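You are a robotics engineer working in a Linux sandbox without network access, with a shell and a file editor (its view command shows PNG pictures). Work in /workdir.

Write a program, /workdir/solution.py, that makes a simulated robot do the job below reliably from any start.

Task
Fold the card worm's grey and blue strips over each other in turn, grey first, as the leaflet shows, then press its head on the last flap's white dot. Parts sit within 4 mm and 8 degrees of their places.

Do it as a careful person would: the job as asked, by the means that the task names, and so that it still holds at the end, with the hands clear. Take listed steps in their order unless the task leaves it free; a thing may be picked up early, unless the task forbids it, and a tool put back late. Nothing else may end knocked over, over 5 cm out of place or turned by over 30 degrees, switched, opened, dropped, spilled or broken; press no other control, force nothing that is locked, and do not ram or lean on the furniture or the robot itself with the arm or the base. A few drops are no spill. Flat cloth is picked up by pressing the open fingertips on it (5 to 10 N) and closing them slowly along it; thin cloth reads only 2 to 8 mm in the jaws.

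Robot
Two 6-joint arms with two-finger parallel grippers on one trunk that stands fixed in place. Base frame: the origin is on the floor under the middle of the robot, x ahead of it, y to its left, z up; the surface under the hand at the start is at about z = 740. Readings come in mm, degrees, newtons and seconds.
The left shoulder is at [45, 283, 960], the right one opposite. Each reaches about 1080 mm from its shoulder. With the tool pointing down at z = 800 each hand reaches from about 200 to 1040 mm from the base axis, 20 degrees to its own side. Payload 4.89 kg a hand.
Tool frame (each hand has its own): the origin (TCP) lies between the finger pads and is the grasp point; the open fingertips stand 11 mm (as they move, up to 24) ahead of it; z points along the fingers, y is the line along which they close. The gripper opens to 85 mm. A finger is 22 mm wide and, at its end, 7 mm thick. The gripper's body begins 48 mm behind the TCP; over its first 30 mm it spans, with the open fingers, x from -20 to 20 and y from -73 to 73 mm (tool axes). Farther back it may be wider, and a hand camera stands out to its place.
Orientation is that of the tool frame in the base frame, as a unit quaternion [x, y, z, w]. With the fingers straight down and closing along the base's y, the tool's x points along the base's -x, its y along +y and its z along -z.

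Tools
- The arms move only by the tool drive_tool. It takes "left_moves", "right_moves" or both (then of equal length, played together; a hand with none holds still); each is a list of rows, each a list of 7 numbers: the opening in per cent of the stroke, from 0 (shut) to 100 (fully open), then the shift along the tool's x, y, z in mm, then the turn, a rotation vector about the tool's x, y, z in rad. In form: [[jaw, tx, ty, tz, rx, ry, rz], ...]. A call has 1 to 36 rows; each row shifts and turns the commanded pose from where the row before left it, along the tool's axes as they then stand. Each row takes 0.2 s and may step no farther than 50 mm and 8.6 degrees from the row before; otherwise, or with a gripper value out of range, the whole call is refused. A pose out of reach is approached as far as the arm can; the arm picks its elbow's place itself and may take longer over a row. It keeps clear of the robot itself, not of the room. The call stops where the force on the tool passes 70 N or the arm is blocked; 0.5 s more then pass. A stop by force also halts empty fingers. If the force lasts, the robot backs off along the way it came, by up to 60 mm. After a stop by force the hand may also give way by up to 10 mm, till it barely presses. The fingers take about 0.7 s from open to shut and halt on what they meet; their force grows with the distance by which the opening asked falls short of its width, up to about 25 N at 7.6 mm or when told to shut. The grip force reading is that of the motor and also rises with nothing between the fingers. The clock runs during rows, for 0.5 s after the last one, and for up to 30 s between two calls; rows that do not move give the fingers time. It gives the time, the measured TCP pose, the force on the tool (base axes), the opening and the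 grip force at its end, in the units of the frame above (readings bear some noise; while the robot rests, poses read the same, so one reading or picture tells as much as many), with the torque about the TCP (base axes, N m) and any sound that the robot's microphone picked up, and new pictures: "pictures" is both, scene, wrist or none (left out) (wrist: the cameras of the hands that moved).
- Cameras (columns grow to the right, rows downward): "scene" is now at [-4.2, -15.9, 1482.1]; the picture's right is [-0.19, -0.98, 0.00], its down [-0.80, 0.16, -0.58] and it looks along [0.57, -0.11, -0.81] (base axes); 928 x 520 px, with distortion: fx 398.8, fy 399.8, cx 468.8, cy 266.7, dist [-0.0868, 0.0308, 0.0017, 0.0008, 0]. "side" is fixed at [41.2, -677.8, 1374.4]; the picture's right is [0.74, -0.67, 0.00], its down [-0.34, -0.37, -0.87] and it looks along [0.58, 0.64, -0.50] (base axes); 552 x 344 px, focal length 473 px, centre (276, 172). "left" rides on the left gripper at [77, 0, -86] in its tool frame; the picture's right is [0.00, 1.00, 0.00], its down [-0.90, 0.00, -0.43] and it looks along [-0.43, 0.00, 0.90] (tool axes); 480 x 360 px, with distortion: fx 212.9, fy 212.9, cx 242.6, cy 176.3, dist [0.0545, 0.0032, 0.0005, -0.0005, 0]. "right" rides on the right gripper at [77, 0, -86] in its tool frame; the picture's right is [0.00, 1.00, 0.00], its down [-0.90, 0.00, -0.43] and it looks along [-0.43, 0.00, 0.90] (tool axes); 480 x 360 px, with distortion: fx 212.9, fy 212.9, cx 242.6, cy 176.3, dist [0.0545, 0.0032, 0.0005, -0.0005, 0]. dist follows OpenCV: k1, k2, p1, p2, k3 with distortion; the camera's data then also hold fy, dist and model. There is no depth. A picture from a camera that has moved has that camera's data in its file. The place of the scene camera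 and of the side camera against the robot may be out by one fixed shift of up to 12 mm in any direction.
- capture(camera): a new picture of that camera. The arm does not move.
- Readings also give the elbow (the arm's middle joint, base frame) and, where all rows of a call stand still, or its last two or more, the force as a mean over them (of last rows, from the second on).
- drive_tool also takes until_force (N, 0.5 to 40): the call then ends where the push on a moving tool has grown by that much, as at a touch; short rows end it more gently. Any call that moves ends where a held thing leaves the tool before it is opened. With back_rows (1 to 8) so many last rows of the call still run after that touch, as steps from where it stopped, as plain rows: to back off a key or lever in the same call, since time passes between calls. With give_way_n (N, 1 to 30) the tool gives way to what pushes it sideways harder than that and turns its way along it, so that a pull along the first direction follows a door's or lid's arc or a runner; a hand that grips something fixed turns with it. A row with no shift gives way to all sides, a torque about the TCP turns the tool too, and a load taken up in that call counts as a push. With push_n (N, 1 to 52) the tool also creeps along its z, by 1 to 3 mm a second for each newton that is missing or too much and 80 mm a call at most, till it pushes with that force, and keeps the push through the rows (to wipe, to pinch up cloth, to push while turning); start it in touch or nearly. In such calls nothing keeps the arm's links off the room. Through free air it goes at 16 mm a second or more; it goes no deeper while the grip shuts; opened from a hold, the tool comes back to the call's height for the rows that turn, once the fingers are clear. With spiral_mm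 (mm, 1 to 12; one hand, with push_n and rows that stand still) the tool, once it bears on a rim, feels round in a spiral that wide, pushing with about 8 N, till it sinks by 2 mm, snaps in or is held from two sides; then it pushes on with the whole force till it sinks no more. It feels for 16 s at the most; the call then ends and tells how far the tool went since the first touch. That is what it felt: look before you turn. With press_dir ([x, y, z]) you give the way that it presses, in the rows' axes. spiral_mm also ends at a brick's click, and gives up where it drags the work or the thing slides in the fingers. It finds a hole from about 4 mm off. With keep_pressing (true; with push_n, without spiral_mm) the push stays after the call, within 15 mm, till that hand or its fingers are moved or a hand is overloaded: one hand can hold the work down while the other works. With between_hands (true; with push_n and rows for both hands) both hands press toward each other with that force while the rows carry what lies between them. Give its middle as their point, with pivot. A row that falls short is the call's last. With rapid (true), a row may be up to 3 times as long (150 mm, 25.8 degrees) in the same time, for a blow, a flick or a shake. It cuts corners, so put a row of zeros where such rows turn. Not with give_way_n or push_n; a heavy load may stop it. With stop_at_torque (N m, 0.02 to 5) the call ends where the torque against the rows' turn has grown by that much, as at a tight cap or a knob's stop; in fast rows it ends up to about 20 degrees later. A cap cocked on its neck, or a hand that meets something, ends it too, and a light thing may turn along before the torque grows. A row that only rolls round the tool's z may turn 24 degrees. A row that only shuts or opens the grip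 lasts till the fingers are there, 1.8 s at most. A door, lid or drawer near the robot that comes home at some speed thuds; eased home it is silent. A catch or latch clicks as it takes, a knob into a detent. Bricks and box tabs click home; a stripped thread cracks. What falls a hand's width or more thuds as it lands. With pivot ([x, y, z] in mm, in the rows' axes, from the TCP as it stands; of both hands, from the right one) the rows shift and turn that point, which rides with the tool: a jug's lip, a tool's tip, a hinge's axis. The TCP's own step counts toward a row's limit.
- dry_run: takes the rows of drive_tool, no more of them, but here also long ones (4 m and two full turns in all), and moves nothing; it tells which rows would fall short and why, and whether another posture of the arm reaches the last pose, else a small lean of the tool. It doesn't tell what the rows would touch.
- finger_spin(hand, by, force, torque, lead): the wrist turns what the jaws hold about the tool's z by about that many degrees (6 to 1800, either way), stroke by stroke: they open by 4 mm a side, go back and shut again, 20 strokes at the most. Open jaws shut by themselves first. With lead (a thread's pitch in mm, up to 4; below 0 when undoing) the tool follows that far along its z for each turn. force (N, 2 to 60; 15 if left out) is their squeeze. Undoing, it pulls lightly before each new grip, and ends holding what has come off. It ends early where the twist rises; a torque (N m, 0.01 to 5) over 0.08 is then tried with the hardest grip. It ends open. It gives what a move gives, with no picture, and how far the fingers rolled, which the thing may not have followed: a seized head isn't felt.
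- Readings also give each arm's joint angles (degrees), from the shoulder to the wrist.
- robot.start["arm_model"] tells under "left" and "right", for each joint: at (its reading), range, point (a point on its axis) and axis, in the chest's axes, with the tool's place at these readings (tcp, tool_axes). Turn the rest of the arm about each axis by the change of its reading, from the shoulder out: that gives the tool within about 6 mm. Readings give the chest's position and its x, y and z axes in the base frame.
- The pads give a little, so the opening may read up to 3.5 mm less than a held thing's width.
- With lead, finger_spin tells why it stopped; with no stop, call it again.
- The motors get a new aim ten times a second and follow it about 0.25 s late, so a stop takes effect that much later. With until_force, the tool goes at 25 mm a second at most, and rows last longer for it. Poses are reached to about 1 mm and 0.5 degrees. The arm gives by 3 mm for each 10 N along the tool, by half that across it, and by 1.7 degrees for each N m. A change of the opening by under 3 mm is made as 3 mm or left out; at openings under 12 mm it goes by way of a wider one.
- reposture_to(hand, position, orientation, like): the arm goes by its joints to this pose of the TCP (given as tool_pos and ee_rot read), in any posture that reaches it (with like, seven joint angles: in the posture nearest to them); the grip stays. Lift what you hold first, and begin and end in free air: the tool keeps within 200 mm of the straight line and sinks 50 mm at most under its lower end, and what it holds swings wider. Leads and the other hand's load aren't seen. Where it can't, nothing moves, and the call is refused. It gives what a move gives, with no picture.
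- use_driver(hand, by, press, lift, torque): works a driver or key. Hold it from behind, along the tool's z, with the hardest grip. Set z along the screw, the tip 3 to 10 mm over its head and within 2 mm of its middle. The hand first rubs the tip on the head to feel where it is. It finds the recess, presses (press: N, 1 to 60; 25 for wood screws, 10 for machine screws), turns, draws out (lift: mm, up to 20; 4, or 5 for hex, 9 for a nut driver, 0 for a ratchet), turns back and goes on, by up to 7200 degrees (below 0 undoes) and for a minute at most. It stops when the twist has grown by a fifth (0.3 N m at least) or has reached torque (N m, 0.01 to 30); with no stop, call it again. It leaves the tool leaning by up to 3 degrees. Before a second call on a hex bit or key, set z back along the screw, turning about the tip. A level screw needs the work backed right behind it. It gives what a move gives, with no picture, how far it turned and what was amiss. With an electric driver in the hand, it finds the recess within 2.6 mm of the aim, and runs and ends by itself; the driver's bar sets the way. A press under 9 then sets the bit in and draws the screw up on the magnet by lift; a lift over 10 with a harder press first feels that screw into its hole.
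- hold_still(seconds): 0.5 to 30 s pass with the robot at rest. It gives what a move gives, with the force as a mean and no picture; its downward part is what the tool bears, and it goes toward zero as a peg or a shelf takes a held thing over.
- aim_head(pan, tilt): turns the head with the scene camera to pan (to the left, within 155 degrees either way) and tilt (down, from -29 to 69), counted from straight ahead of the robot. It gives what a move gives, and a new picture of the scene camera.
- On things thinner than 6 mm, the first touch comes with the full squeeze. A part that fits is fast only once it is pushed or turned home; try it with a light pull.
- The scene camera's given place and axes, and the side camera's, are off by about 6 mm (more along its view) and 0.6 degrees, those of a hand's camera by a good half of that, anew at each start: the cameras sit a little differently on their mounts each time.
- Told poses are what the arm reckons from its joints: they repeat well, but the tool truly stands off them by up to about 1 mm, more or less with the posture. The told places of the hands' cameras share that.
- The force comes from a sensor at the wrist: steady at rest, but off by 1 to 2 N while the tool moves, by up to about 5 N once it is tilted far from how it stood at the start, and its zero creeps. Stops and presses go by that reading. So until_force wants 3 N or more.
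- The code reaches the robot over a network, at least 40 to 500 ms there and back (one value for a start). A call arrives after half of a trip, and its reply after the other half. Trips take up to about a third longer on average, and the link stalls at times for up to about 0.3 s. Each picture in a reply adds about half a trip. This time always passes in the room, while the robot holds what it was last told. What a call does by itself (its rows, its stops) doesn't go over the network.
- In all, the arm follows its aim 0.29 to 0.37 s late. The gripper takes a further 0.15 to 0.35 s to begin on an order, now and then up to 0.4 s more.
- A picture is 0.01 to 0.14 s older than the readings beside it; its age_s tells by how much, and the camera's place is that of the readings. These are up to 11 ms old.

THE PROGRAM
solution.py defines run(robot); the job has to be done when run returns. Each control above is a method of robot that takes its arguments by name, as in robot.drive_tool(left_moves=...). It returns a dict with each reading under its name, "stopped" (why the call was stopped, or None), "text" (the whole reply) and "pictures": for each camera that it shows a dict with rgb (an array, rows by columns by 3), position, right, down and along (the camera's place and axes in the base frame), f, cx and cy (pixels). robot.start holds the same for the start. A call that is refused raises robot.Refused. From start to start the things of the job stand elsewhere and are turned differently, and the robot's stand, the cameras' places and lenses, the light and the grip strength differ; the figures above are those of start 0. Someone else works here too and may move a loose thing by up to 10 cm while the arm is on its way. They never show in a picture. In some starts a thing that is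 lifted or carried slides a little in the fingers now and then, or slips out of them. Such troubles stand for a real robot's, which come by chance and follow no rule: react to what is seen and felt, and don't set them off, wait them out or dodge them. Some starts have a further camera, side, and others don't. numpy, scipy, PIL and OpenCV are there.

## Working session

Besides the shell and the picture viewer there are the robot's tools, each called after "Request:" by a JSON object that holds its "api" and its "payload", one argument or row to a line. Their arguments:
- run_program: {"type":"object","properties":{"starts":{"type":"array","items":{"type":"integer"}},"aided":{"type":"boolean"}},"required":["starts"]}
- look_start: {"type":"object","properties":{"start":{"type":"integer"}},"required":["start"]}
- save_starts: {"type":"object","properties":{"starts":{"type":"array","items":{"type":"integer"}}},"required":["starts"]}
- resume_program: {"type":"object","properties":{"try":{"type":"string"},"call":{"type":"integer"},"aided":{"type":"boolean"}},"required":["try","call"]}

Start 0 reads:
t: 0.0
left_tool_pos: [585.7, 227.0, 1098.3]
left_ee_rot: [0.0, 1.0, 0.0, 0.001]
left_ft_force: [0.0, 0.0, 0.0]
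left_ft_torque: [0.0, 0.0, 0.0]
left_grip_width: 85.2
left_finger_force: 0.0
left_joint angles: [6.3, 7.2, 0.0, 88.8, 96.2, 90.0, 6.3]
left_elbow: [112.1, 406.7, 1382.0]
right_tool_pos: [590.6, -410.6, 1025.8]
right_ee_rot: [0.0, 1.0, 0.0, 0.0]
right_ft_force: [0.0, 0.0, 0.0]
right_ft_torque: [0.0, 0.0, 0.0]
right_grip_width: 85.2
right_finger_force: 0.1
right_joint angles: [-13.6, 5.2, 0.0, 101.9, 107.1, 90.0, -13.7]
right_elbow: [99.0, -421.7, 1383.0]
chest position: [0.0, -0.0, 960.1]
chest axes: [[1.0, 0.0, 0.0], [0.0, 1.0, 0.0], [0.0, 0.0, 1.0]]
head pan, tilt: [-11.1, 54.2]
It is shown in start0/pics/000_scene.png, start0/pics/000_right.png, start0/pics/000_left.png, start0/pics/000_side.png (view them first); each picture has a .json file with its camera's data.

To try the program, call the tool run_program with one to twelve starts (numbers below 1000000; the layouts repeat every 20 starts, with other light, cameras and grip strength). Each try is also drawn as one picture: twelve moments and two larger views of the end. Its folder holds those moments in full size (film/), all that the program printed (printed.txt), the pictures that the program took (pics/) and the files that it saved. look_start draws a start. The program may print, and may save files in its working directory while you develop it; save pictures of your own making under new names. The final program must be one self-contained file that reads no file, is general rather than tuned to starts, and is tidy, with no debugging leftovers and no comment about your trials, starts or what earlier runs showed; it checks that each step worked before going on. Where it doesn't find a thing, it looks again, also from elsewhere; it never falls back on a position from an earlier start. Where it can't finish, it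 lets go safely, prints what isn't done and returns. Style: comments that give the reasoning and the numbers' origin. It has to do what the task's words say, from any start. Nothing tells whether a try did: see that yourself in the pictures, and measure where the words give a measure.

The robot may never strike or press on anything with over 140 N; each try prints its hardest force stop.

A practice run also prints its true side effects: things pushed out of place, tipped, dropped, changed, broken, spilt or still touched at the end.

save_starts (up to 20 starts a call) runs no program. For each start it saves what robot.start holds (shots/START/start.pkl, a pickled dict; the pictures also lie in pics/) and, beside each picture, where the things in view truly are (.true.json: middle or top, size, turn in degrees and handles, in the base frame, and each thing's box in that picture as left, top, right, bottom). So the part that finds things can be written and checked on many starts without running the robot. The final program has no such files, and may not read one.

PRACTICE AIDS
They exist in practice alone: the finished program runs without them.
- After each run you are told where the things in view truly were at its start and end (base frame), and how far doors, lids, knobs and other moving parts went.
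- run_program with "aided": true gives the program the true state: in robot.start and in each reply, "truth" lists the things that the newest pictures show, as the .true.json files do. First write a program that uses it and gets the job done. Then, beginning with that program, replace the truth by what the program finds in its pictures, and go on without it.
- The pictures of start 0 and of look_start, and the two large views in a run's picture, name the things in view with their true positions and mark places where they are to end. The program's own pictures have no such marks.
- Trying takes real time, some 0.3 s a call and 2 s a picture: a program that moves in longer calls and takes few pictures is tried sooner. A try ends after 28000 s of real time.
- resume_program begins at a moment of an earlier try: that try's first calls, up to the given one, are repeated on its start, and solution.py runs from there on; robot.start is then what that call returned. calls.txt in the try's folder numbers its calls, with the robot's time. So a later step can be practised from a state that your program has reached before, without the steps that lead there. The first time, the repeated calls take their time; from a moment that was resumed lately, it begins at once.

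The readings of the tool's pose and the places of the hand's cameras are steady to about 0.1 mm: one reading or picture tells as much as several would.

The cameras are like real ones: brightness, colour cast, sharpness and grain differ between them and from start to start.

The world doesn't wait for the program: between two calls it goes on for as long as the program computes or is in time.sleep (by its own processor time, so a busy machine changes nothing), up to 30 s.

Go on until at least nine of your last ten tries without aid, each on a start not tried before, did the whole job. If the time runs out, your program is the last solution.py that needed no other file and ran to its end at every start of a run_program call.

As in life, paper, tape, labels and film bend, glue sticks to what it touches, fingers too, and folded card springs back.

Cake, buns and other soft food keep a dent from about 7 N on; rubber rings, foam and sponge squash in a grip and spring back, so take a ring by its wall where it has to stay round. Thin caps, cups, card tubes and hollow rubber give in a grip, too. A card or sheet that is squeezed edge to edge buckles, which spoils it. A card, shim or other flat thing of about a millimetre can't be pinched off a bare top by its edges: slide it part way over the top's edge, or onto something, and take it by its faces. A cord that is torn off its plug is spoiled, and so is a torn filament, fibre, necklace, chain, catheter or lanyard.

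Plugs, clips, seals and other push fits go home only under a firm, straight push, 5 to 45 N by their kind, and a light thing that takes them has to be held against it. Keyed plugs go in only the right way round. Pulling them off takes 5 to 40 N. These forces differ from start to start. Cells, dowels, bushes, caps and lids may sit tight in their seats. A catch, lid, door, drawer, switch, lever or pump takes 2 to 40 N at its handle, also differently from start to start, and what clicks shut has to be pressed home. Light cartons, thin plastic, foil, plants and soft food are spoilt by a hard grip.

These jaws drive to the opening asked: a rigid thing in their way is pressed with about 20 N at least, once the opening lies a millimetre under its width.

```bash
cd /workdir; ls -laR . | head -50; cat start0/pics/*.json
```

```text
.:
total 16
drwxr-xr-x  4 agent agent 4096 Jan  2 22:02 .
drwxr-xr-x 22 root  root  4096 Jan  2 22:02 ..
drwxr-xr-x  2 agent agent 4096 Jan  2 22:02 pics
drwxr-xr-x  3 agent agent 4096 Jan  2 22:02 start0

./pics:
total 8
drwxr-xr-x 2 agent agent 4096 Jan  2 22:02 .
drwxr-xr-x 4 agent agent 4096 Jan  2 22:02 ..

./start0:
total 12
drwxr-xr-x 3 agent agent 4096 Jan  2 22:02 .
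drwxr-xr-x 4 agent agent 4096 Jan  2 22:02 ..
drwxr-xr-x 2 agent agent 4096 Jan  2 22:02 pics

./start0/pics:
total 1496
drwxr-xr-x 2 agent agent   4096 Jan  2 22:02 .
drwxr-xr-x 3 agent agent   4096 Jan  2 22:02 ..
-rw-r--r-- 1 agent agent    269 Jan  1  1970 000_left.json
-rw-r--r-- 1 agent agent 238621 Jan  1  1970 000_left.png
-rw-r--r-- 1 agent agent    272 Jan  1  1970 000_right.json
-rw-r--r-- 1 agent agent 229630 Jan  1  1970 000_right.png
-rw-r--r-- 1 agent agent    273 Jan  1  1970 000_scene.json
-rw-r--r-- 1 agent agent 723166 Jan  1  1970 000_scene.png
-rw-r--r-- 1 agent agent    194 Jan  1  1970 000_side.json
-rw-r--r-- 1 agent agent 304919 Jan  1  1970 000_side.png
{"position": [508.7, 227.3, 1184.2], "right": [-0.0006, 1.0, 0.0011], "down": [0.902, 0.0001, 0.4319], "along": [0.4319, 0.0014, -0.902], "f": 212.9, "cx": 242.6, "cy": 176.3, "fy": 212.9, "dist": [0.0545, 0.0032, 0.0005, -0.0005, 0], "model": "radial", "age_s": 0.038}{"position": [513.5, -411.2, 1113.1], "right": [-0.0015, 1.0, 0.0023], "down": [0.9026, 0.0003, 0.4305], "along": [0.4305, 0.0027, -0.9026], "f": 212.9, "cx": 242.6, "cy": 176.3, "fy": 212.9, "dist": [0.0545, 0.0032, 0.0005, -0.0005, 0], "model": "radial", "age_s": 0.028}{"position": [-4.2, -15.9, 1482.1], "right": [-0.1918, -0.9814, 0.0], "down": [-0.7963, 0.1557, -0.5845], "along": [0.5737, -0.1121, -0.8114], "f": 398.8, "cx": 468.8, "cy": 266.7, "fy": 399.8, "dist": [-0.0868, 0.0308, 0.0017, 0.0008, 0], "model": "radial", "age_s": 0.03}{"position": [41.2, -677.8, 1374.4], "right": [0.7382, -0.6746, 0.0], "down": [-0.3378, -0.3696, -0.8656], "along": [0.584, 0.639, -0.5007], "f": 472.6, "cx": 276.0, "cy": 172.0, "age_s": 0.085}
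```

View /workdir/start0/pics/000_scene.png

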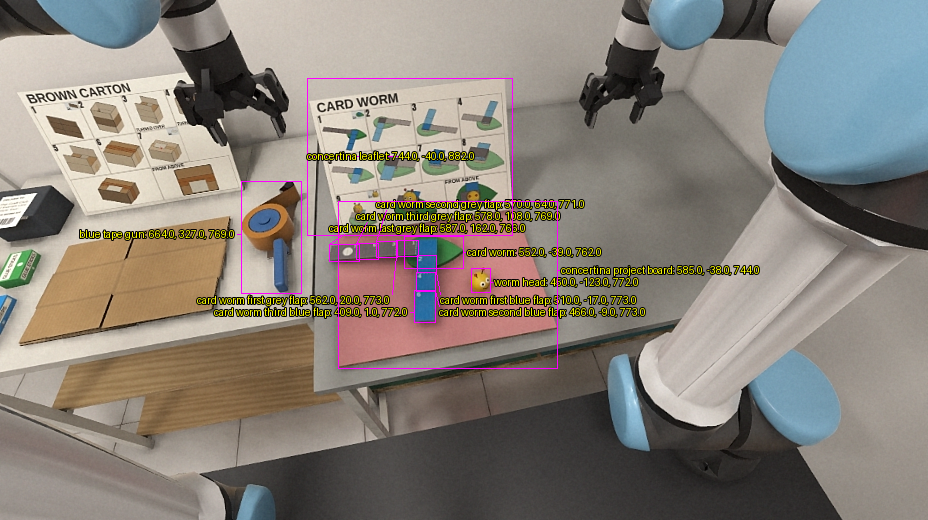

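View /workdir/start0/pics/000_right.png

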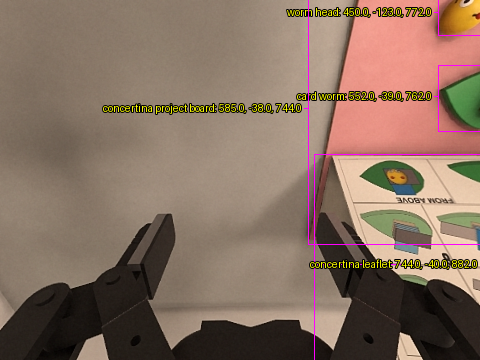

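View /workdir/start0/pics/000_left.png

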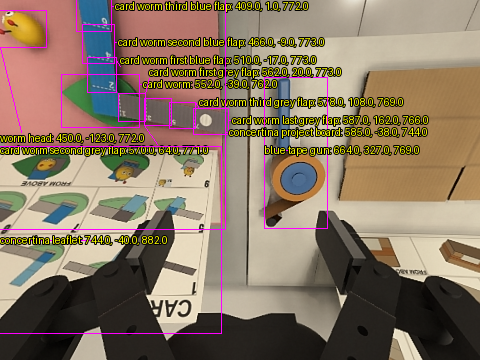

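View /workdir/start0/pics/000_side.png

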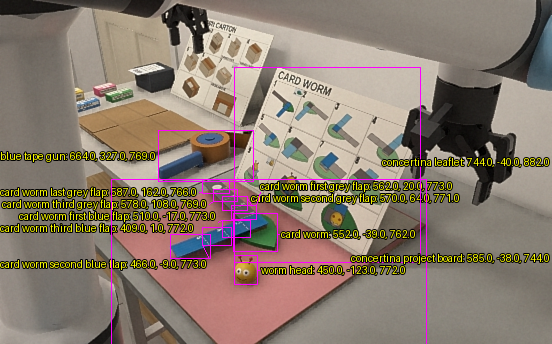

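Request:
{"api": "save_starts", "payload": {
  "starts": [0,1,2,3,4,5,6,7,8,9,10,11,12,13,14,15,16,17,18,19]
}}

```text
shots/0: start.pkl, pics/000_scene.true.json, pics/000_right.true.json, pics/000_left.true.json, pics/000_side.true.json
shots/1: start.pkl, pics/000_scene.true.json, pics/000_right.true.json, pics/000_left.true.json, pics/000_side.true.json
shots/2: start.pkl, pics/000_scene.true.json, pics/000_right.true.json, pics/000_left.true.json, pics/000_side.true.json
shots/3: start.pkl, pics/000_scene.true.json, pics/000_right.true.json, pics/000_left.true.json, pics/000_side.true.json
shots/4: start.pkl, pics/000_scene.true.json, pics/000_right.true.json, pics/000_left.true.json, pics/000_side.true.json
shots/5: start.pkl, pics/000_scene.true.json, pics/000_right.true.json, pics/000_left.true.json, pics/000_side.true.json
shots/6: start.pkl, pics/000_scene.true.json, pics/000_right.true.json, pics/000_left.true.json, pics/000_side.true.json
shots/7: start.pkl, pics/000_scene.true.json, pics/000_right.true.json, pics/000_left.true.json, pics/000_side.true.json
shots/8: start.pkl, pics/000_scene.true.json, pics/000_right.true.json, pics/000_left.true.json, pics/000_side.true.json
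shots/9: start.pkl, pics/000_scene.true.json, pics/000_right.true.json, pics/000_left.true.json, pics/000_side.true.json
shots/10: start.pkl, pics/000_scene.true.json, pics/000_right.true.json, pics/000_left.true.json, pics/000_side.true.json
shots/11: start.pkl, pics/000_scene.true.json, pics/000_right.true.json, pics/000_left.true.json, pics/000_side.true.json
shots/12: start.pkl, pics/000_scene.true.json, pics/000_right.true.json, pics/000_left.true.json, pics/000_side.true.json
shots/13: start.pkl, pics/000_scene.true.json, pics/000_right.true.json, pics/000_left.true.json, pics/000_side.true.json
shots/14: start.pkl, pics/000_scene.true.json, pics/000_right.true.json, pics/000_left.true.json, pics/000_side.true.json
shots/15: start.pkl, pics/000_scene.true.json, pics/000_right.true.json, pics/000_left.true.json, pics/000_side.true.json
shots/16: start.pkl, pics/000_scene.true.json, pics/000_right.true.json, pics/000_left.true.json, pics/000_side.true.json
shots/17: start.pkl, pics/000_scene.true.json, pics/000_right.true.json, pics/000_left.true.json, pics/000_side.true.json
shots/18: start.pkl, pics/000_scene.true.json, pics/000_right.true.json, pics/000_left.true.json, pics/000_side.true.json
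shots/19: start.pkl, pics/000_scene.true.json, pics/000_right.true.json, pics/000_left.true.json, pics/000_side.true.json
```

```bash
cd /workdir; ls shots/0 shots/0/pics; cat shots/0/pics/000_scene.true.json; python3 -c "
import pickle
d=pickle.load(open('shots/0/start.pkl','rb'))
for k,v in d.items():
    if k=='pictures':
        for c,p in v.items(): print(c,{a:(b if a!='rgb' else b.shape) for a,b in p.items()})
    else: print(k,v)
"; nproc; python3 --version; pip list 2>/dev/null
```

```text
shots/0:
pics
start.pkl

shots/0/pics:
000_left.json
000_left.png
000_left.true.json
000_right.json
000_right.png
000_right.true.json
000_scene.json
000_scene.png
000_scene.true.json
000_side.json
000_side.png
000_side.true.json
{"time_s": 0.0, "things": [{"name": "card worm", "centre": [552.0, -39.0, 762.0], "size": [137.0, 92.0, 26.0], "yaw": -100.0, "tilt": 0, "foot_top_z": [749.0, 774.0], "box": [404, 236, 463, 268]}, {"name": "worm head", "centre": [450.0, -123.0, 772.0], "size": [42.0, 42.0, 46.0], "yaw": -58.0, "tilt": 0, "foot_top_z": [749.0, 795.0], "box": [471, 268, 490, 292]}, {"name": "card worm last grey flap", "centre": [587.0, 162.0, 766.0], "handles": [[584.0, 187.0, 764.0]], "moves": "turns", "axis": [0.99, -0.17, 0.0], "pivot": [581.0, 130.0, 765.0], "now": -0.0, "shut_open": [-180.0, 0.0], "box": [329, 244, 359, 261]}, {"name": "card worm third grey flap", "centre": [578.0, 108.0, 769.0], "moves": "turns", "axis": [0.99, -0.17, 0.0], "pivot": [574.0, 86.0, 772.0], "now": -0.0, "shut_open": [180.0, 0.0], "box": [356, 243, 378, 259]}, {"name": "blue tape gun", "centre": [664.0, 327.0, 769.0], "size": [307.0, 125.0, 58.0], "yaw": 5.0, "tilt": 0, "foot_top_z": [740.0, 798.0], "handles": [[572.0, 302.0, 769.0]], "box": [241, 181, 301, 293]}, {"name": "card worm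 second grey flap", "centre": [570.0, 64.0, 771.0], "moves": "turns", "axis": [0.99, -0.17, 0.0], "pivot": [566.0, 42.0, 770.0], "now": -0.7, "shut_open": [-180.0, 0.0], "box": [376, 241, 397, 257]}, {"name": "card worm first grey flap", "centre": [562.0, 20.0, 773.0], "moves": "turns", "axis": [0.99, -0.17, 0.0], "pivot": [558.0, -2.0, 775.0], "now": -2.2, "shut_open": [180.0, 0.0], "box": [396, 240, 418, 256]}, {"name": "concertina leaflet", "centre": [744.0, -40.0, 882.0], "size": [420.0, 193.0, 265.0], "yaw": -91.0, "tilt": 0, "foot_top_z": [749.0, 1014.0], "box": [307, 78, 512, 235]}, {"name": "card worm first blue flap", "centre": [510.0, -17.0, 773.0], "moves": "turns", "axis": [0.17, 0.99, 0.0], "pivot": [532.0, -21.0, 776.0], "now": -0.6, "shut_open": [180.0, 0.0], "box": [417, 255, 436, 272]}, {"name": "card worm second blue flap", "centre": [466.0, -9.0, 773.0], "moves": "turns", "axis": [0.17, 0.99, 0.0], "pivot": [488.0, -13.0, 771.0], "now": -0.0, "shut_open": [-180.0, 0.0], "box": [416, 272, 435, 291]}, {"name": "card worm third blue flap", "centre": [409.0, 1.0, 772.0], "handles": [[384.0, 12.0, 772.0]], "moves": "turns", "axis": [0.17, 0.99, 0.0], "pivot": [444.0, -5.0, 775.0], "now": -0.0, "shut_open": [180.0, 0.0], "box": [414, 290, 435, 322]}, {"name": "concertina project board", "centre": [585.0, -38.0, 744.0], "size": [440.0, 530.0, 9.0], "yaw": -91.0, "tilt": 0, "foot_top_z": [740.0, 749.0], "box": [338, 201, 557, 368]}]}stopped None
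text t: 0.0
left_tool_pos: [585.7, 227.0, 1098.3]
left_ee_rot: [0.0, 1.0, 0.0, 0.001]
left_ft_force: [0.0, 0.0, 0.0]
left_ft_torque: [0.0, 0.0, 0.0]
left_grip_width: 85.2
left_finger_force: 0.0
left_joint angles: [6.3, 7.2, 0.0, 88.8, 96.2, 90.0, 6.3]
left_elbow: [112.1, 406.7, 1382.0]
right_tool_pos: [590.6, -410.6, 1025.8]
right_ee_rot: [0.0, 1.0, 0.0, 0.0]
right_ft_force: [0.0, 0.0, 0.0]
right_ft_torque: [0.0, 0.0, 0.0]
right_grip_width: 85.2
right_finger_force: 0.1
right_joint angles: [-13.6, 5.2, 0.0, 101.9, 107.1, 90.0, -13.7]
right_elbow: [99.0, -421.7, 1383.0]
chest position: [0.0, -0.0, 960.1]
chest axes: [[1.0, 0.0, 0.0], [0.0, 1.0, 0.0], [0.0, 0.0, 1.0]]
head pan, tilt: [-11.1, 54.2]
t 0.0
left_tool_pos [585.7, 227.0, 1098.3]
left_ee_rot [0.0, 1.0, 0.0, 0.001]
left_ft_force [0.0, 0.0, 0.0]
left_ft_torque [0.0, 0.0, 0.0]
left_grip_width 85.2
left_finger_force 0.0
left_joint angles [6.3, 7.2, 0.0, 88.8, 96.2, 90.0, 6.3]
left_elbow [112.1, 406.7, 1382.0]
right_tool_pos [590.6, -410.6, 1025.8]
right_ee_rot [0.0, 1.0, 0.0, 0.0]
right_ft_force [0.0, 0.0, 0.0]
right_ft_torque [0.0, 0.0, 0.0]
right_grip_width 85.2
right_finger_force 0.1
right_joint angles [-13.6, 5.2, 0.0, 101.9, 107.1, 90.0, -13.7]
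right_elbow [99.0, -421.7, 1383.0]
chest position [0.0, -0.0, 960.1]
chest axes [[1.0, 0.0, 0.0], [0.0, 1.0, 0.0], [0.0, 0.0, 1.0]]
head pan, tilt [-11.1, 54.2]
scene {'position': array([  -4.2,  -15.9, 1482.1]), 'right': array([-0.1918, -0.9814,  0.    ]), 'down': array([-0.7963,  0.1557, -0.5845]), 'along': array([ 0.5737, -0.1121, -0.8114]), 'f': 398.8, 'cx': 468.8, 'cy': 266.7, 'fy': 399.8, 'dist': array([-0.0868,  0.0308,  0.0017,  0.0008,  0.    ]), 'model': 'radial', 'age_s': 0.03, 'rgb': (520, 928, 3)}
right {'position': array([ 513.5, -411.2, 1113.1]), 'right': array([-0.0015,  1.    ,  0.0023]), 'down': array([9.026e-01, 3.000e-04, 4.305e-01]), 'along': array([ 0.4305,  0.0027, -0.9026]), 'f': 212.9, 'cx': 242.6, 'cy': 176.3, 'fy': 212.9, 'dist': array([ 0.0545,  0.0032,  0.0005, -0.0005,  0.    ]), 'model': 'radial', 'age_s': 0.028, 'rgb': (360, 480, 3)}
left {'position': array([ 508.7,  227.3, 1184.2]), 'right': array([-6.0e-04,  1.0e+00,  1.1e-03]), 'down': array([9.020e-01, 1.000e-04, 4.319e-01]), 'along': array([ 0.4319,  0.0014, -0.902 ]), 'f': 212.9, 'cx': 242.6, 'cy': 176.3, 'fy': 212.9, 'dist': array([ 0.0545,  0.0032,  0.0005, -0.0005,  0.    ]), 'model': 'radial', 'age_s': 0.038, 'rgb': (360, 480, 3)}
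side {'position': array([  41.2, -677.8, 1374.4]), 'right': array([ 0.7382, -0.6746,  0.    ]), 'down': array([-0.3378, -0.3696, -0.8656]), 'along': array([ 0.584 ,  0.639 , -0.5007]), 'f': 472.6, 'cx': 276.0, 'cy': 172.0, 'age_s': 0.085, 'rgb': (344, 552, 3)}
arm_model {'left': {'at': [6.29, 7.23, 0.0, 88.83, 96.16, 89.97, 6.28], 'range': [[-170.0, 170.0], [-95.0, 112.0], [0.0, 0.0], [2.0, 164.0], [-66.0, 273.0], [-170.0, 170.0], [-175.0, 175.0]], 'point': [[60.0, 420.0, 0.0], [44.9, 282.8, 0.0], [44.9, 282.8, 0.0], [112.4, 407.2, 421.6], [499.9, 364.5, 380.3], [486.0, 238.2, 380.3], [585.5, 227.2, 280.4]], 'axis': [[0.0, 0.0, -1.0], [0.1095, 0.994, 0.0], [0.0, 0.0, 0.0], [0.1095, 0.994, 0.0], [-0.1095, -0.994, 0.0], [0.994, -0.1095, 0.0018], [-0.0017, 0.0007, 1.0]], 'slides': [False, False, False, False, False, False, False], 'tcp': [585.8, 227.1, 138.4], 'tool_axes': [[-1.0, 0.0001, -0.0017], [0.0001, 1.0, -0.0007], [0.0017, -0.0007, -1.0]]}, 'right': {'at': [-13.63, 5.22, 0.0, 101.88, 107.1, 89.99, -13.65], 'range': [[-170.0, 170.0], [-95.0, 112.0], [0.0, 0.0], [2.0, 164.0], [-66.0, 273.0], [-170.0, 170.0], [-175.0, 175.0]], 'point': [[60.0, -420.0, 0.0], [92.5, -285.9, 0.0], [92.5, -285.9, 0.0], [99.3, -422.3, 423.2], [463.4, -510.6, 308.0], [493.3, -387.2, 308.0], [590.5, -410.7, 208.0]], 'axis': [[0.0, 0.0, 1.0], [0.2356, 0.9719, 0.0], [0.0, 0.0, 0.0], [0.2356, 0.9719, 0.0], [-0.2356, -0.9719, 0.0], [-0.9719, 0.2356, 0.0], [0.0, 0.0002, -1.0]], 'slides': [False, False, False, False, False, False, False], 'tcp': [590.5, -410.7, 65.9], 'tool_axes': [[-1.0, -0.0005, 0.0], [-0.0005, 1.0, 0.0002], [0.0, 0.0002, -1.0]]}}
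2
Python 3.13.15
```

```bash
cd /workdir; python3 -c "
import json,pickle
for s in range(20):
    t=json.load(open(f'shots/{s}/pics/000_scene.true.json'))
    d=pickle.load(open(f'shots/{s}/start.pkl','rb'))
    print('==',s, list(d['pictures']), d['left_tool_pos'], d['right_tool_pos'], d['head pan, tilt'])
    for th in sorted(t['things'],key=lambda x:x['name']):
        if 'flap' in th['name']:
            print('   ',th['name'],th['centre'],th['pivot'],th['axis'],th['now'],th.get('handles'))
        else: print('   ',th['name'],th['centre'],th.get('size'),th.get('yaw'),th.get('foot_top_z'))
" | head -150
python3 -c "
from PIL import Image
ims=[Image.open(f'/workdir/shots/{s}/pics/000_scene.png') for s in range(20)]
W=Image.new('RGB',(464*4,260*5))
for i,im in enumerate(ims): W.paste(im.resize((464,260)),(464*(i%4),260*(i//4)))
W.save('/tmp/all.png')
im=ims[0].crop((290,60,570,380)).resize((1120,1280),Image.LANCZOS); im.save('/tmp/c.png')
"
```

```text
== 0 ['scene', 'right', 'left', 'side'] [585.7, 227.0, 1098.3] [590.6, -410.6, 1025.8] [-11.1, 54.2]
    blue tape gun [664.0, 327.0, 769.0] [307.0, 125.0, 58.0] 5.0 [740.0, 798.0]
    card worm [552.0, -39.0, 762.0] [137.0, 92.0, 26.0] -100.0 [749.0, 774.0]
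    card worm first blue flap [510.0, -17.0, 773.0] [532.0, -21.0, 776.0] [0.17, 0.99, 0.0] -0.6 None
    card worm first grey flap [562.0, 20.0, 773.0] [558.0, -2.0, 775.0] [0.99, -0.17, 0.0] -2.2 None
    card worm last grey flap [587.0, 162.0, 766.0] [581.0, 130.0, 765.0] [0.99, -0.17, 0.0] -0.0 [[584.0, 187.0, 764.0]]
    card worm second blue flap [466.0, -9.0, 773.0] [488.0, -13.0, 771.0] [0.17, 0.99, 0.0] -0.0 None
    card worm second grey flap [570.0, 64.0, 771.0] [566.0, 42.0, 770.0] [0.99, -0.17, 0.0] -0.7 None
    card worm third blue flap [409.0, 1.0, 772.0] [444.0, -5.0, 775.0] [0.17, 0.99, 0.0] -0.0 [[384.0, 12.0, 772.0]]
    card worm third grey flap [578.0, 108.0, 769.0] [574.0, 86.0, 772.0] [0.99, -0.17, 0.0] -0.0 None
    concertina leaflet [744.0, -40.0, 882.0] [420.0, 193.0, 265.0] -91.0 [749.0, 1014.0]
    concertina project board [585.0, -38.0, 744.0] [440.0, 530.0, 9.0] -91.0 [740.0, 749.0]
    worm head [450.0, -123.0, 772.0] [42.0, 42.0, 46.0] -58.0 [749.0, 795.0]
== 1 ['scene', 'right', 'left', 'side'] [531.9, 176.9, 1083.0] [577.5, -233.8, 1091.5] [-11.3, 62.9]
    blue tape gun [564.0, 327.0, 769.0] [307.0, 125.0, 58.0] 5.0 [740.0, 798.0]
    card worm [439.0, -54.0, 762.0] [137.0, 92.0, 26.0] -92.0 [749.0, 774.0]
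    card worm first blue flap [395.0, -37.0, 774.0] [418.0, -38.0, 776.0] [0.04, 1.0, 0.0] -0.5 None
    card worm first grey flap [442.0, 6.0, 773.0] [441.0, -16.0, 775.0] [1.0, -0.04, 0.0] -2.1 None
    card worm last grey flap [447.0, 150.0, 766.0] [446.0, 118.0, 766.0] [1.0, -0.04, 0.0] -0.0 [[441.0, 174.0, 765.0]]
    card worm second blue flap [350.0, -36.0, 773.0] [373.0, -36.0, 771.0] [0.04, 1.0, 0.0] -0.0 None
    card worm second grey flap [443.0, 51.0, 771.0] [443.0, 28.0, 770.0] [1.0, -0.04, 0.0] -0.6 None
    card worm third blue flap [293.0, -33.0, 773.0] [328.0, -35.0, 775.0] [0.04, 1.0, 0.0] -0.0 [[266.0, -26.0, 772.0]]
    card worm third grey flap [445.0, 96.0, 769.0] [444.0, 73.0, 772.0] [1.0, -0.04, 0.0] -0.0 None
    concertina leaflet [645.0, -17.0, 882.0] [420.0, 193.0, 265.0] -92.0 [749.0, 1014.0]
    concertina project board [486.0, -11.0, 744.0] [440.0, 530.0, 9.0] -92.0 [740.0, 749.0]
    worm head [262.0, 20.0, 772.0] [42.0, 42.0, 46.0] 169.0 [749.0, 795.0]
== 2 ['scene', 'right', 'left', 'side'] [656.1, 312.8, 1097.1] [664.7, -299.8, 999.2] [-12.4, 59.9]
    blue tape gun [613.0, 377.0, 769.0] [307.0, 125.0, 58.0] 5.0 [740.0, 798.0]
    brown carton right top flap [680.0, 585.0, 745.0] [637.0, 585.0, 745.0] [0.0, -1.0, 0.03] -0.0 [[714.0, 585.0, 745.0]]
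    card worm [491.0, -73.0, 762.0] [137.0, 92.0, 26.0] -94.0 [749.0, 774.0]
    card worm first blue flap [447.0, -55.0, 773.0] [470.0, -56.0, 776.0] [0.07, 1.0, 0.0] -0.6 None
    card worm first grey flap [495.0, -13.0, 773.0] [494.0, -35.0, 775.0] [1.0, -0.07, 0.0] -2.2 None
    card worm last grey flap [506.0, 131.0, 766.0] [503.0, 99.0, 765.0] [1.0, -0.07, 0.0] -0.0 [[500.0, 155.0, 764.0]]
    card worm second blue flap [402.0, -51.0, 773.0] [425.0, -53.0, 771.0] [0.07, 1.0, 0.0] -0.0 None
    card worm second grey flap [498.0, 32.0, 771.0] [497.0, 9.0, 770.0] [1.0, -0.07, 0.0] -0.7 None
    card worm third grey flap [502.0, 77.0, 769.0] [500.0, 54.0, 772.0] [1.0, -0.07, 0.0] -0.0 None
    concertina leaflet [691.0, 22.0, 882.0] [420.0, 193.0, 265.0] -89.0 [749.0, 1014.0]
    concertina project board [532.0, 19.0, 744.0] [440.0, 530.0, 9.0] -89.0 [740.0, 749.0]
    worm head [389.0, 83.0, 772.0] [42.0, 42.0, 46.0] 31.0 [749.0, 795.0]
== 3 ['scene', 'right', 'left', 'side'] [654.6, 281.9, 1083.0] [510.0, -321.2, 1051.6] [2.5, 59.4]
    blue tape gun [564.0, 327.0, 769.0] [307.0, 125.0, 58.0] 5.0 [740.0, 798.0]
    brown carton back top flap [634.0, 570.0, 752.0] [591.0, 570.0, 752.0] [0.0, 1.0, 0.0] 0.0 [[669.0, 570.0, 752.0]]
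    brown carton right top flap [630.0, 535.0, 745.0] [587.0, 535.0, 745.0] [0.0, -1.0, 0.03] -0.0 [[665.0, 535.0, 745.0]]
    brown carton right wall [540.0, 535.0, 745.0] None None None
    card worm [467.0, -75.0, 762.0] [137.0, 92.0, 26.0] -91.0 [749.0, 774.0]
    card worm first blue flap [422.0, -60.0, 774.0] [445.0, -60.0, 776.0] [0.02, 1.0, 0.0] -0.5 None
    card worm first grey flap [468.0, -15.0, 773.0] [468.0, -38.0, 775.0] [1.0, -0.02, 0.0] -2.1 None
    card worm last grey flap [470.0, 129.0, 766.0] [470.0, 97.0, 766.0] [1.0, -0.02, 0.0] -0.0 [[464.0, 153.0, 765.0]]
    card worm second blue flap [377.0, -59.0, 773.0] [400.0, -59.0, 771.0] [0.02, 1.0, 0.0] -0.0 None
    card worm second grey flap [469.0, 30.0, 771.0] [468.0, 7.0, 770.0] [1.0, -0.02, 0.0] -0.6 None
    card worm third blue flap [320.0, -58.0, 773.0] [355.0, -59.0, 775.0] [0.02, 1.0, 0.0] -0.0 [[293.0, -51.0, 772.0]]
    card worm third grey flap [469.0, 74.0, 769.0] [469.0, 52.0, 772.0] [1.0, -0.02, 0.0] -0.0 None
    concertina leaflet [671.0, -34.0, 882.0] [420.0, 193.0, 265.0] -91.0 [749.0, 1014.0]
    concertina project board [513.0, -31.0, 744.0] [440.0, 530.0, 9.0] -91.0 [740.0, 749.0]
    worm head [362.0, 19.0, 772.0] [42.0, 42.0, 46.0] -57.0 [749.0, 795.0]
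== 4 ['scene', 'right', 'left', 'side'] [553.8, 87.5, 990.6] [529.7, -370.8, 1016.0] [-38.5, 66.5]
    blue tape gun [564.0, 277.0, 769.0] [307.0, 125.0, 58.0] 5.0 [740.0, 798.0]
    card worm [445.0, -124.0, 762.0] [137.0, 92.0, 26.0] -93.0 [749.0, 774.0]
    card worm first blue flap [401.0, -107.0, 774.0] [423.0, -108.0, 776.0] [0.05, 1.0, 0.0] -0.5 None
    card worm first grey flap [448.0, -64.0, 773.0] [447.0, -87.0, 775.0] [1.0, -0.05, 0.0] -2.1 None
    card worm last grey flap [454.0, 80.0, 766.0] [453.0, 48.0, 766.0] [1.0, -0.05, 0.0] -0.0 [[449.0, 104.0, 765.0]]
    card worm second blue flap [356.0, -105.0, 773.0] [378.0, -106.0, 771.0] [0.05, 1.0, 0.0] -0.0 None
    card worm second grey flap [450.0, -19.0, 771.0] [449.0, -42.0, 770.0] [1.0, -0.05, 0.0] -0.6 None
    card worm third blue flap [298.0, -103.0, 773.0] [333.0, -104.0, 775.0] [0.05, 1.0, 0.0] -0.0 [[272.0, -95.0, 772.0]]
    card worm third grey flap [452.0, 25.0, 769.0] [451.0, 3.0, 772.0] [1.0, -0.05, 0.0] -0.0 None
    concertina leaflet [651.0, -89.0, 882.0] [420.0, 193.0, 265.0] -93.0 [749.0, 1014.0]
    concertina project board [492.0, -81.0, 744.0] [440.0, 530.0, 9.0] -93.0 [740.0, 749.0]
    worm head [305.0, -53.0, 772.0] [42.0, 42.0, 46.0] 173.0 [749.0, 795.0]
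== 5 ['scene', 'right', 'left', 'side'] [585.3, 150.9, 1080.1] [619.2, -402.5, 1090.5] [-12.5, 56.6]
    blue tape gun [664.0, 227.0, 769.0] [307.0, 125.0, 58.0] 5.0 [740.0, 798.0]
    brown carton right bottom flap [550.0, 435.0, 745.0] [593.0, 435.0, 745.0] [0.0, 1.0, -0.03] -0.0 [[515.0, 462.0, 744.0]]
    brown carton right wall [640.0, 435.0, 745.0] None None None
    card worm [452.0, -153.0, 762.0] [137.0, 92.0, 26.0] 98.0 [749.0, 774.0]
    card worm first blue flap [499.0, -161.0, 773.0] [476.0, -164.0, 776.0] [0.14, -0.99, 0.0] -0.6 None
    card worm first grey flap [460.0, -212.0, 773.0] [457.0, -190.0, 775.0] [-0.99, -0.14, 0.0] -2.2 None
    card worm last grey flap [480.0, -355.0, 766.0] [476.0, -323.0, 765.0] [-0.99, -0.14, 0.0] -0.0 [[491.0, -378.0, 764.0]]
    card worm second blue flap [543.0, -155.0, 773.0] [521.0, -158.0, 771.0] [0.14, -0.99, 0.0] -0.0 None
    card worm second grey flap [467.0, -256.0, 771.0] [463.0, -234.0, 770.0] [-0.99, -0.14, 0.0] -0.7 None
    card worm third blue flap [600.0, -147.0, 772.0] [565.0, -152.0, 775.0] [0.14, -0.99, 0.0] -0.0 [[628.0, -150.0, 772.0]]
    card worm third grey flap [473.0, -301.0, 769.0] [470.0, -279.0, 772.0] [-0.99, -0.14, 0.0] -0.0 None
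    concertina leaflet [765.0, -102.0, 882.0] [420.0, 193.0, 265.0] -90.0 [749.0, 1014.0]
    concertina project board [606.0, -102.0, 744.0] [440.0, 530.0, 9.0] -90.0 [740.0, 749.0]
    worm head [463.0, 8.0, 772.0] [42.0, 42.0, 46.0] 151.0 [749.0, 795.0]
== 6 ['scene', 'right', 'left', 'side'] [544.2, 349.8, 1098.7] [631.9, -165.6, 1055.8] [5.4, 59.5]
    blue tape gun [564.0, 427.0, 769.0] [307.0, 125.0, 58.0] 5.0 [740.0, 798.0]
    card worm [416.0, 91.0, 762.0] [137.0, 92.0, 26.0] -59.0 [749.0, 774.0]
    card worm first grey flap [385.0, 142.0, 773.0] [397.0, 123.0, 775.0] [0.86, 0.51, 0.0] -2.2 None
    card worm last grey flap [312.0, 267.0, 766.0] [328.0, 239.0, 765.0] [0.86, 0.51, 0.0] -0.0 [[294.0, 284.0, 764.0]]
    card worm second grey flap [363.0, 181.0, 771.0] [374.0, 162.0, 770.0] [0.86, 0.51, 0.0] -0.7 None
    card worm third grey flap [340.0, 220.0, 769.0] [351.0, 200.0, 772.0] [0.86, 0.51, 0.0] -0.0 None
    concertina leaflet [641.0, 83.0, 882.0] [420.0, 193.0, 265.0] -87.0 [749.0, 1014.0]
    concertina project board [482.0, 74.0, 744.0] [440.0, 530.0, 9.0] -87.0 [740.0, 749.0]
    worm head [422.0, -39.0, 772.0] [42.0, 42.0, 46.0] 39.0 [749.0, 795.0]
== 7 ['scene', 'right', 'left', 'side'] [625.4, 152.6, 1020.6] [638.1, -308.6, 1046.4] [4.8, 57.4]
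    blue tape gun [614.0, 277.0, 769.0] [307.0, 125.0, 58.0] 5.0 [740.0, 798.0]
    brown carton right bottom flap [500.0, 485.0, 745.0] [543.0, 485.0, 745.0] [0.0, 1.0, -0.03] -0.0 [[465.0, 512.0, 744.0]]
    brown carton right top flap [680.0, 485.0, 745.0] [637.0, 485.0, 745.0] [0.0, -1.0, 0.03] -0.0 [[715.0, 485.0, 745.0]]
    brown carton right wall [590.0, 485.0, 745.0] None None None
    card worm [506.0, -111.0, 762.0] [137.0, 92.0, 26.0] -85.0 [749.0, 774.0]
    card worm first blue flap [460.0, -100.0, 773.0] [482.0, -98.0, 776.0] [-0.09, 1.0, 0.0] -0.6 None
    card worm first grey flap [501.0, -51.0, 773.0] [503.0, -74.0, 775.0] [1.0, 0.09, 0.0] -2.2 None
    card worm last grey flap [488.0, 92.0, 766.0] [490.0, 60.0, 765.0] [1.0, 0.09, 0.0] -0.0 [[479.0, 116.0, 764.0]]
    card worm second blue flap [415.0, -104.0, 773.0] [438.0, -102.0, 771.0] [-0.09, 1.0, 0.0] -0.0 None
    card worm second grey flap [497.0, -7.0, 771.0] [499.0, -29.0, 770.0] [1.0, 0.09, 0.0] -0.7 None
    card worm third blue flap [358.0, -110.0, 772.0] [393.0, -106.0, 775.0] [-0.09, 1.0, 0.0] -0.0 [[330.0, -105.0, 772.0]]
    card worm third grey flap [492.0, 38.0, 769.0] [495.0, 16.0, 772.0] [1.0, 0.09, 0.0] -0.0 None
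    concertina leaflet [721.0, -87.0, 882.0] [420.0, 193.0, 265.0] -94.0 [749.0, 1014.0]
    concertina project board [562.0, -75.0, 744.0] [440.0, 530.0, 9.0] -94.0 [740.0, 749.0]
    worm head [410.0, 91.0, 772.0] [42.0, 42.0, 46.0] -152.0 [749.0, 795.0]
== 8 ['scene', 'right', 'left', 'side'] [545.4, 128.2, 1095.7] [512.2, -227.5, 1088.1] [-5.9, 61.0]
    blue tape gun [564.0, 327.0, 769.0] [307.0, 125.0, 58.0] 5.0 [740.0, 798.0]
    card worm [415.0, -116.0, 762.0] [137.0, 92.0, 26.0] -106.0 [749.0, 774.0]
    card worm first blue flap [376.0, -90.0, 773.0] [398.0, -96.0, 776.0] [0.28, 0.96, 0.0] -0.6 None
    card worm first grey flap [432.0, -59.0, 773.0] [425.0, -81.0, 775.0] [0.96, -0.28, 0.0] -2.2 None
    card worm last grey flap [471.0, 80.0, 766.0] [463.0, 49.0, 765.0] [0.96, -0.28, 0.0] -0.0 [[471.0, 105.0, 764.0]]
    card worm second blue flap [333.0, -77.0, 773.0] [354.0, -84.0, 771.0] [0.28, 0.96, 0.0] -0.0 None
    card worm second grey flap [444.0, -16.0, 771.0] [438.0, -37.0, 770.0] [0.96, -0.28, 0.0] -0.7 None
    card worm third blue flap [277.0, -62.0, 772.0] [311.0, -71.0, 775.0] [0.28, 0.96, 0.0] -0.0 [[253.0, -48.0, 772.0]]
    card worm third grey flap [456.0, 28.0, 769.0] [450.0, 6.0, 772.0] [0.96, -0.28, 0.0] -0.0 None
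    concertina leaflet [627.0, -15.0, 882.0] [420.0, 193.0, 265.0] -90.0 [749.0, 1014.0]
    concertina project board [469.0, -14.0, 744.0] [440.0, 530.0, 9.0] -90.0 [740.0, 749.0]
    worm head [321.0, 81.0, 772.0] [42.0, 42.0, 46.0] 95.0 [749.0, 795.0]
== 9 ['scene', 'right', 'left', 'side'] [642.7, 205.2, 1054.2] [651.6, -242.6, 1055.6] [-0.1, 58.3]
    blue tape gun [564.0, 327.0, 769.0] [307.0, 125.0, 58.0] 5.0 [740.0, 798.0]
    card worm [469.0, -77.0, 762.0] [137.0, 92.0, 26.0] -86.0 [749.0, 774.0]
    card worm first blue flap [423.0, -66.0, 774.0] [446.0, -64.0, 776.0] [-0.07, 1.0, 0.0] -0.5 None
    card worm first grey flap [465.0, -18.0, 773.0] [467.0, -40.0, 775.0] [1.0, 0.07, 0.0] -2.1 None
    card worm last grey flap [455.0, 126.0, 766.0] [457.0, 94.0, 766.0] [1.0, 0.07, 0.0] -0.0 [[447.0, 150.0, 765.0]]
    card worm second blue flap [378.0, -69.0, 773.0] [401.0, -67.0, 771.0] [-0.07, 1.0, 0.0] -0.0 None
    card worm second grey flap [462.0, 27.0, 771.0] [464.0, 5.0, 770.0] [1.0, 0.07, 0.0] -0.6 None
    card worm third grey flap [459.0, 72.0, 769.0] [460.0, 50.0, 772.0] [1.0, 0.07, 0.0] -0.0 None
    concertina leaflet [669.0, -19.0, 882.0] [420.0, 193.0, 265.0] -86.0 [749.0, 1014.0]
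    concertina project board [511.0, -29.0, 744.0] [440.0, 530.0, 9.0] -86.0 [740.0, 749.0]
    worm head [371.0, 79.0, 772.0] [42.0, 42.0, 46.0] 98.0 [749.0, 795.0]
== 10 ['scene', 'right', 'left', 'side'] [516.9, 218.8, 1013.5] [593.9, -191.2, 1069.1] [1.7, 60.3]
    blue tape gun [564.0, 377.0, 769.0] [307.0, 125.0, 58.0] 5.0 [740.0, 798.0]
    card worm [441.0, -23.0, 762.0] [137.0, 92.0, 26.0] -92.0 [749.0, 774.0]
    card worm first blue flap [396.0, -7.0, 774.0] [419.0, -8.0, 776.0] [0.04, 1.0, 0.0] -0.5 None
    card worm first grey flap [443.0, 36.0, 773.0] [442.0, 14.0, 775.0] [1.0, -0.04, 0.0] -2.1 None
    card worm last grey flap [448.0, 181.0, 766.0] [447.0, 148.0, 766.0] [1.0, -0.04, 0.0] -0.0 [[443.0, 205.0, 765.0]]
    card worm second blue flap [351.0, -5.0, 773.0] [374.0, -6.0, 771.0] [0.04, 1.0, 0.0] -0.0 None
    card worm second grey flap [445.0, 81.0, 771.0] [444.0, 59.0, 770.0] [1.0, -0.04, 0.0] -0.6 None
    card worm third blue flap [294.0, -3.0, 773.0] [329.0, -4.0, 775.0] [0.04, 1.0, 0.0] -0.0 [[267.0, 5.0, 772.0]]
    card worm third grey flap [446.0, 126.0, 769.0] [446.0, 104.0, 772.0] [1.0, -0.04, 0.0] -0.0 None
    concertina leaflet [646.0, 14.0, 882.0] [420.0, 193.0, 265.0] -92.0 [749.0, 1014.0]
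    concertina project board [487.0, 20.0, 744.0] [440.0, 530.0, 9.0] -92.0 [740.0, 749.0]
    worm head [334.0, 148.0, 772.0] [42.0, 42.0, 46.0] 129.0 [749.0, 795.0]
== 11 ['scene', 'right', 'left', 'side'] [674.9, 374.2, 989.5] [637.7, -234.0, 1040.2] [-6.6, 54.9]
    blue tape gun [614.0, 377.0, 769.0] [307.0, 125.0, 58.0] 5.0 [740.0, 798.0]
    brown carton back bottom flap [496.0, 620.0, 752.0] [539.0, 620.0, 752.0] [0.0, -1.0, 0.0] 0.0 [[461.0, 581.0, 752.0]]Traceback (most recent call last):
  File "<string>", line 9, in <module>
    print('   ',th['name'],th['centre'],th['pivot'],th['axis'],th['now'],th.get('handles'))
    ~~~~~^^^^^^^^^^^^^^^^^^^^^^^^^^^^^^^^^^^^^^^^^^^^^^^^^^^^^^^^^^^^^^^^^^^^^^^^^^^^^^^^^^
BrokenPipeError: [Errno 32] Broken pipe
```

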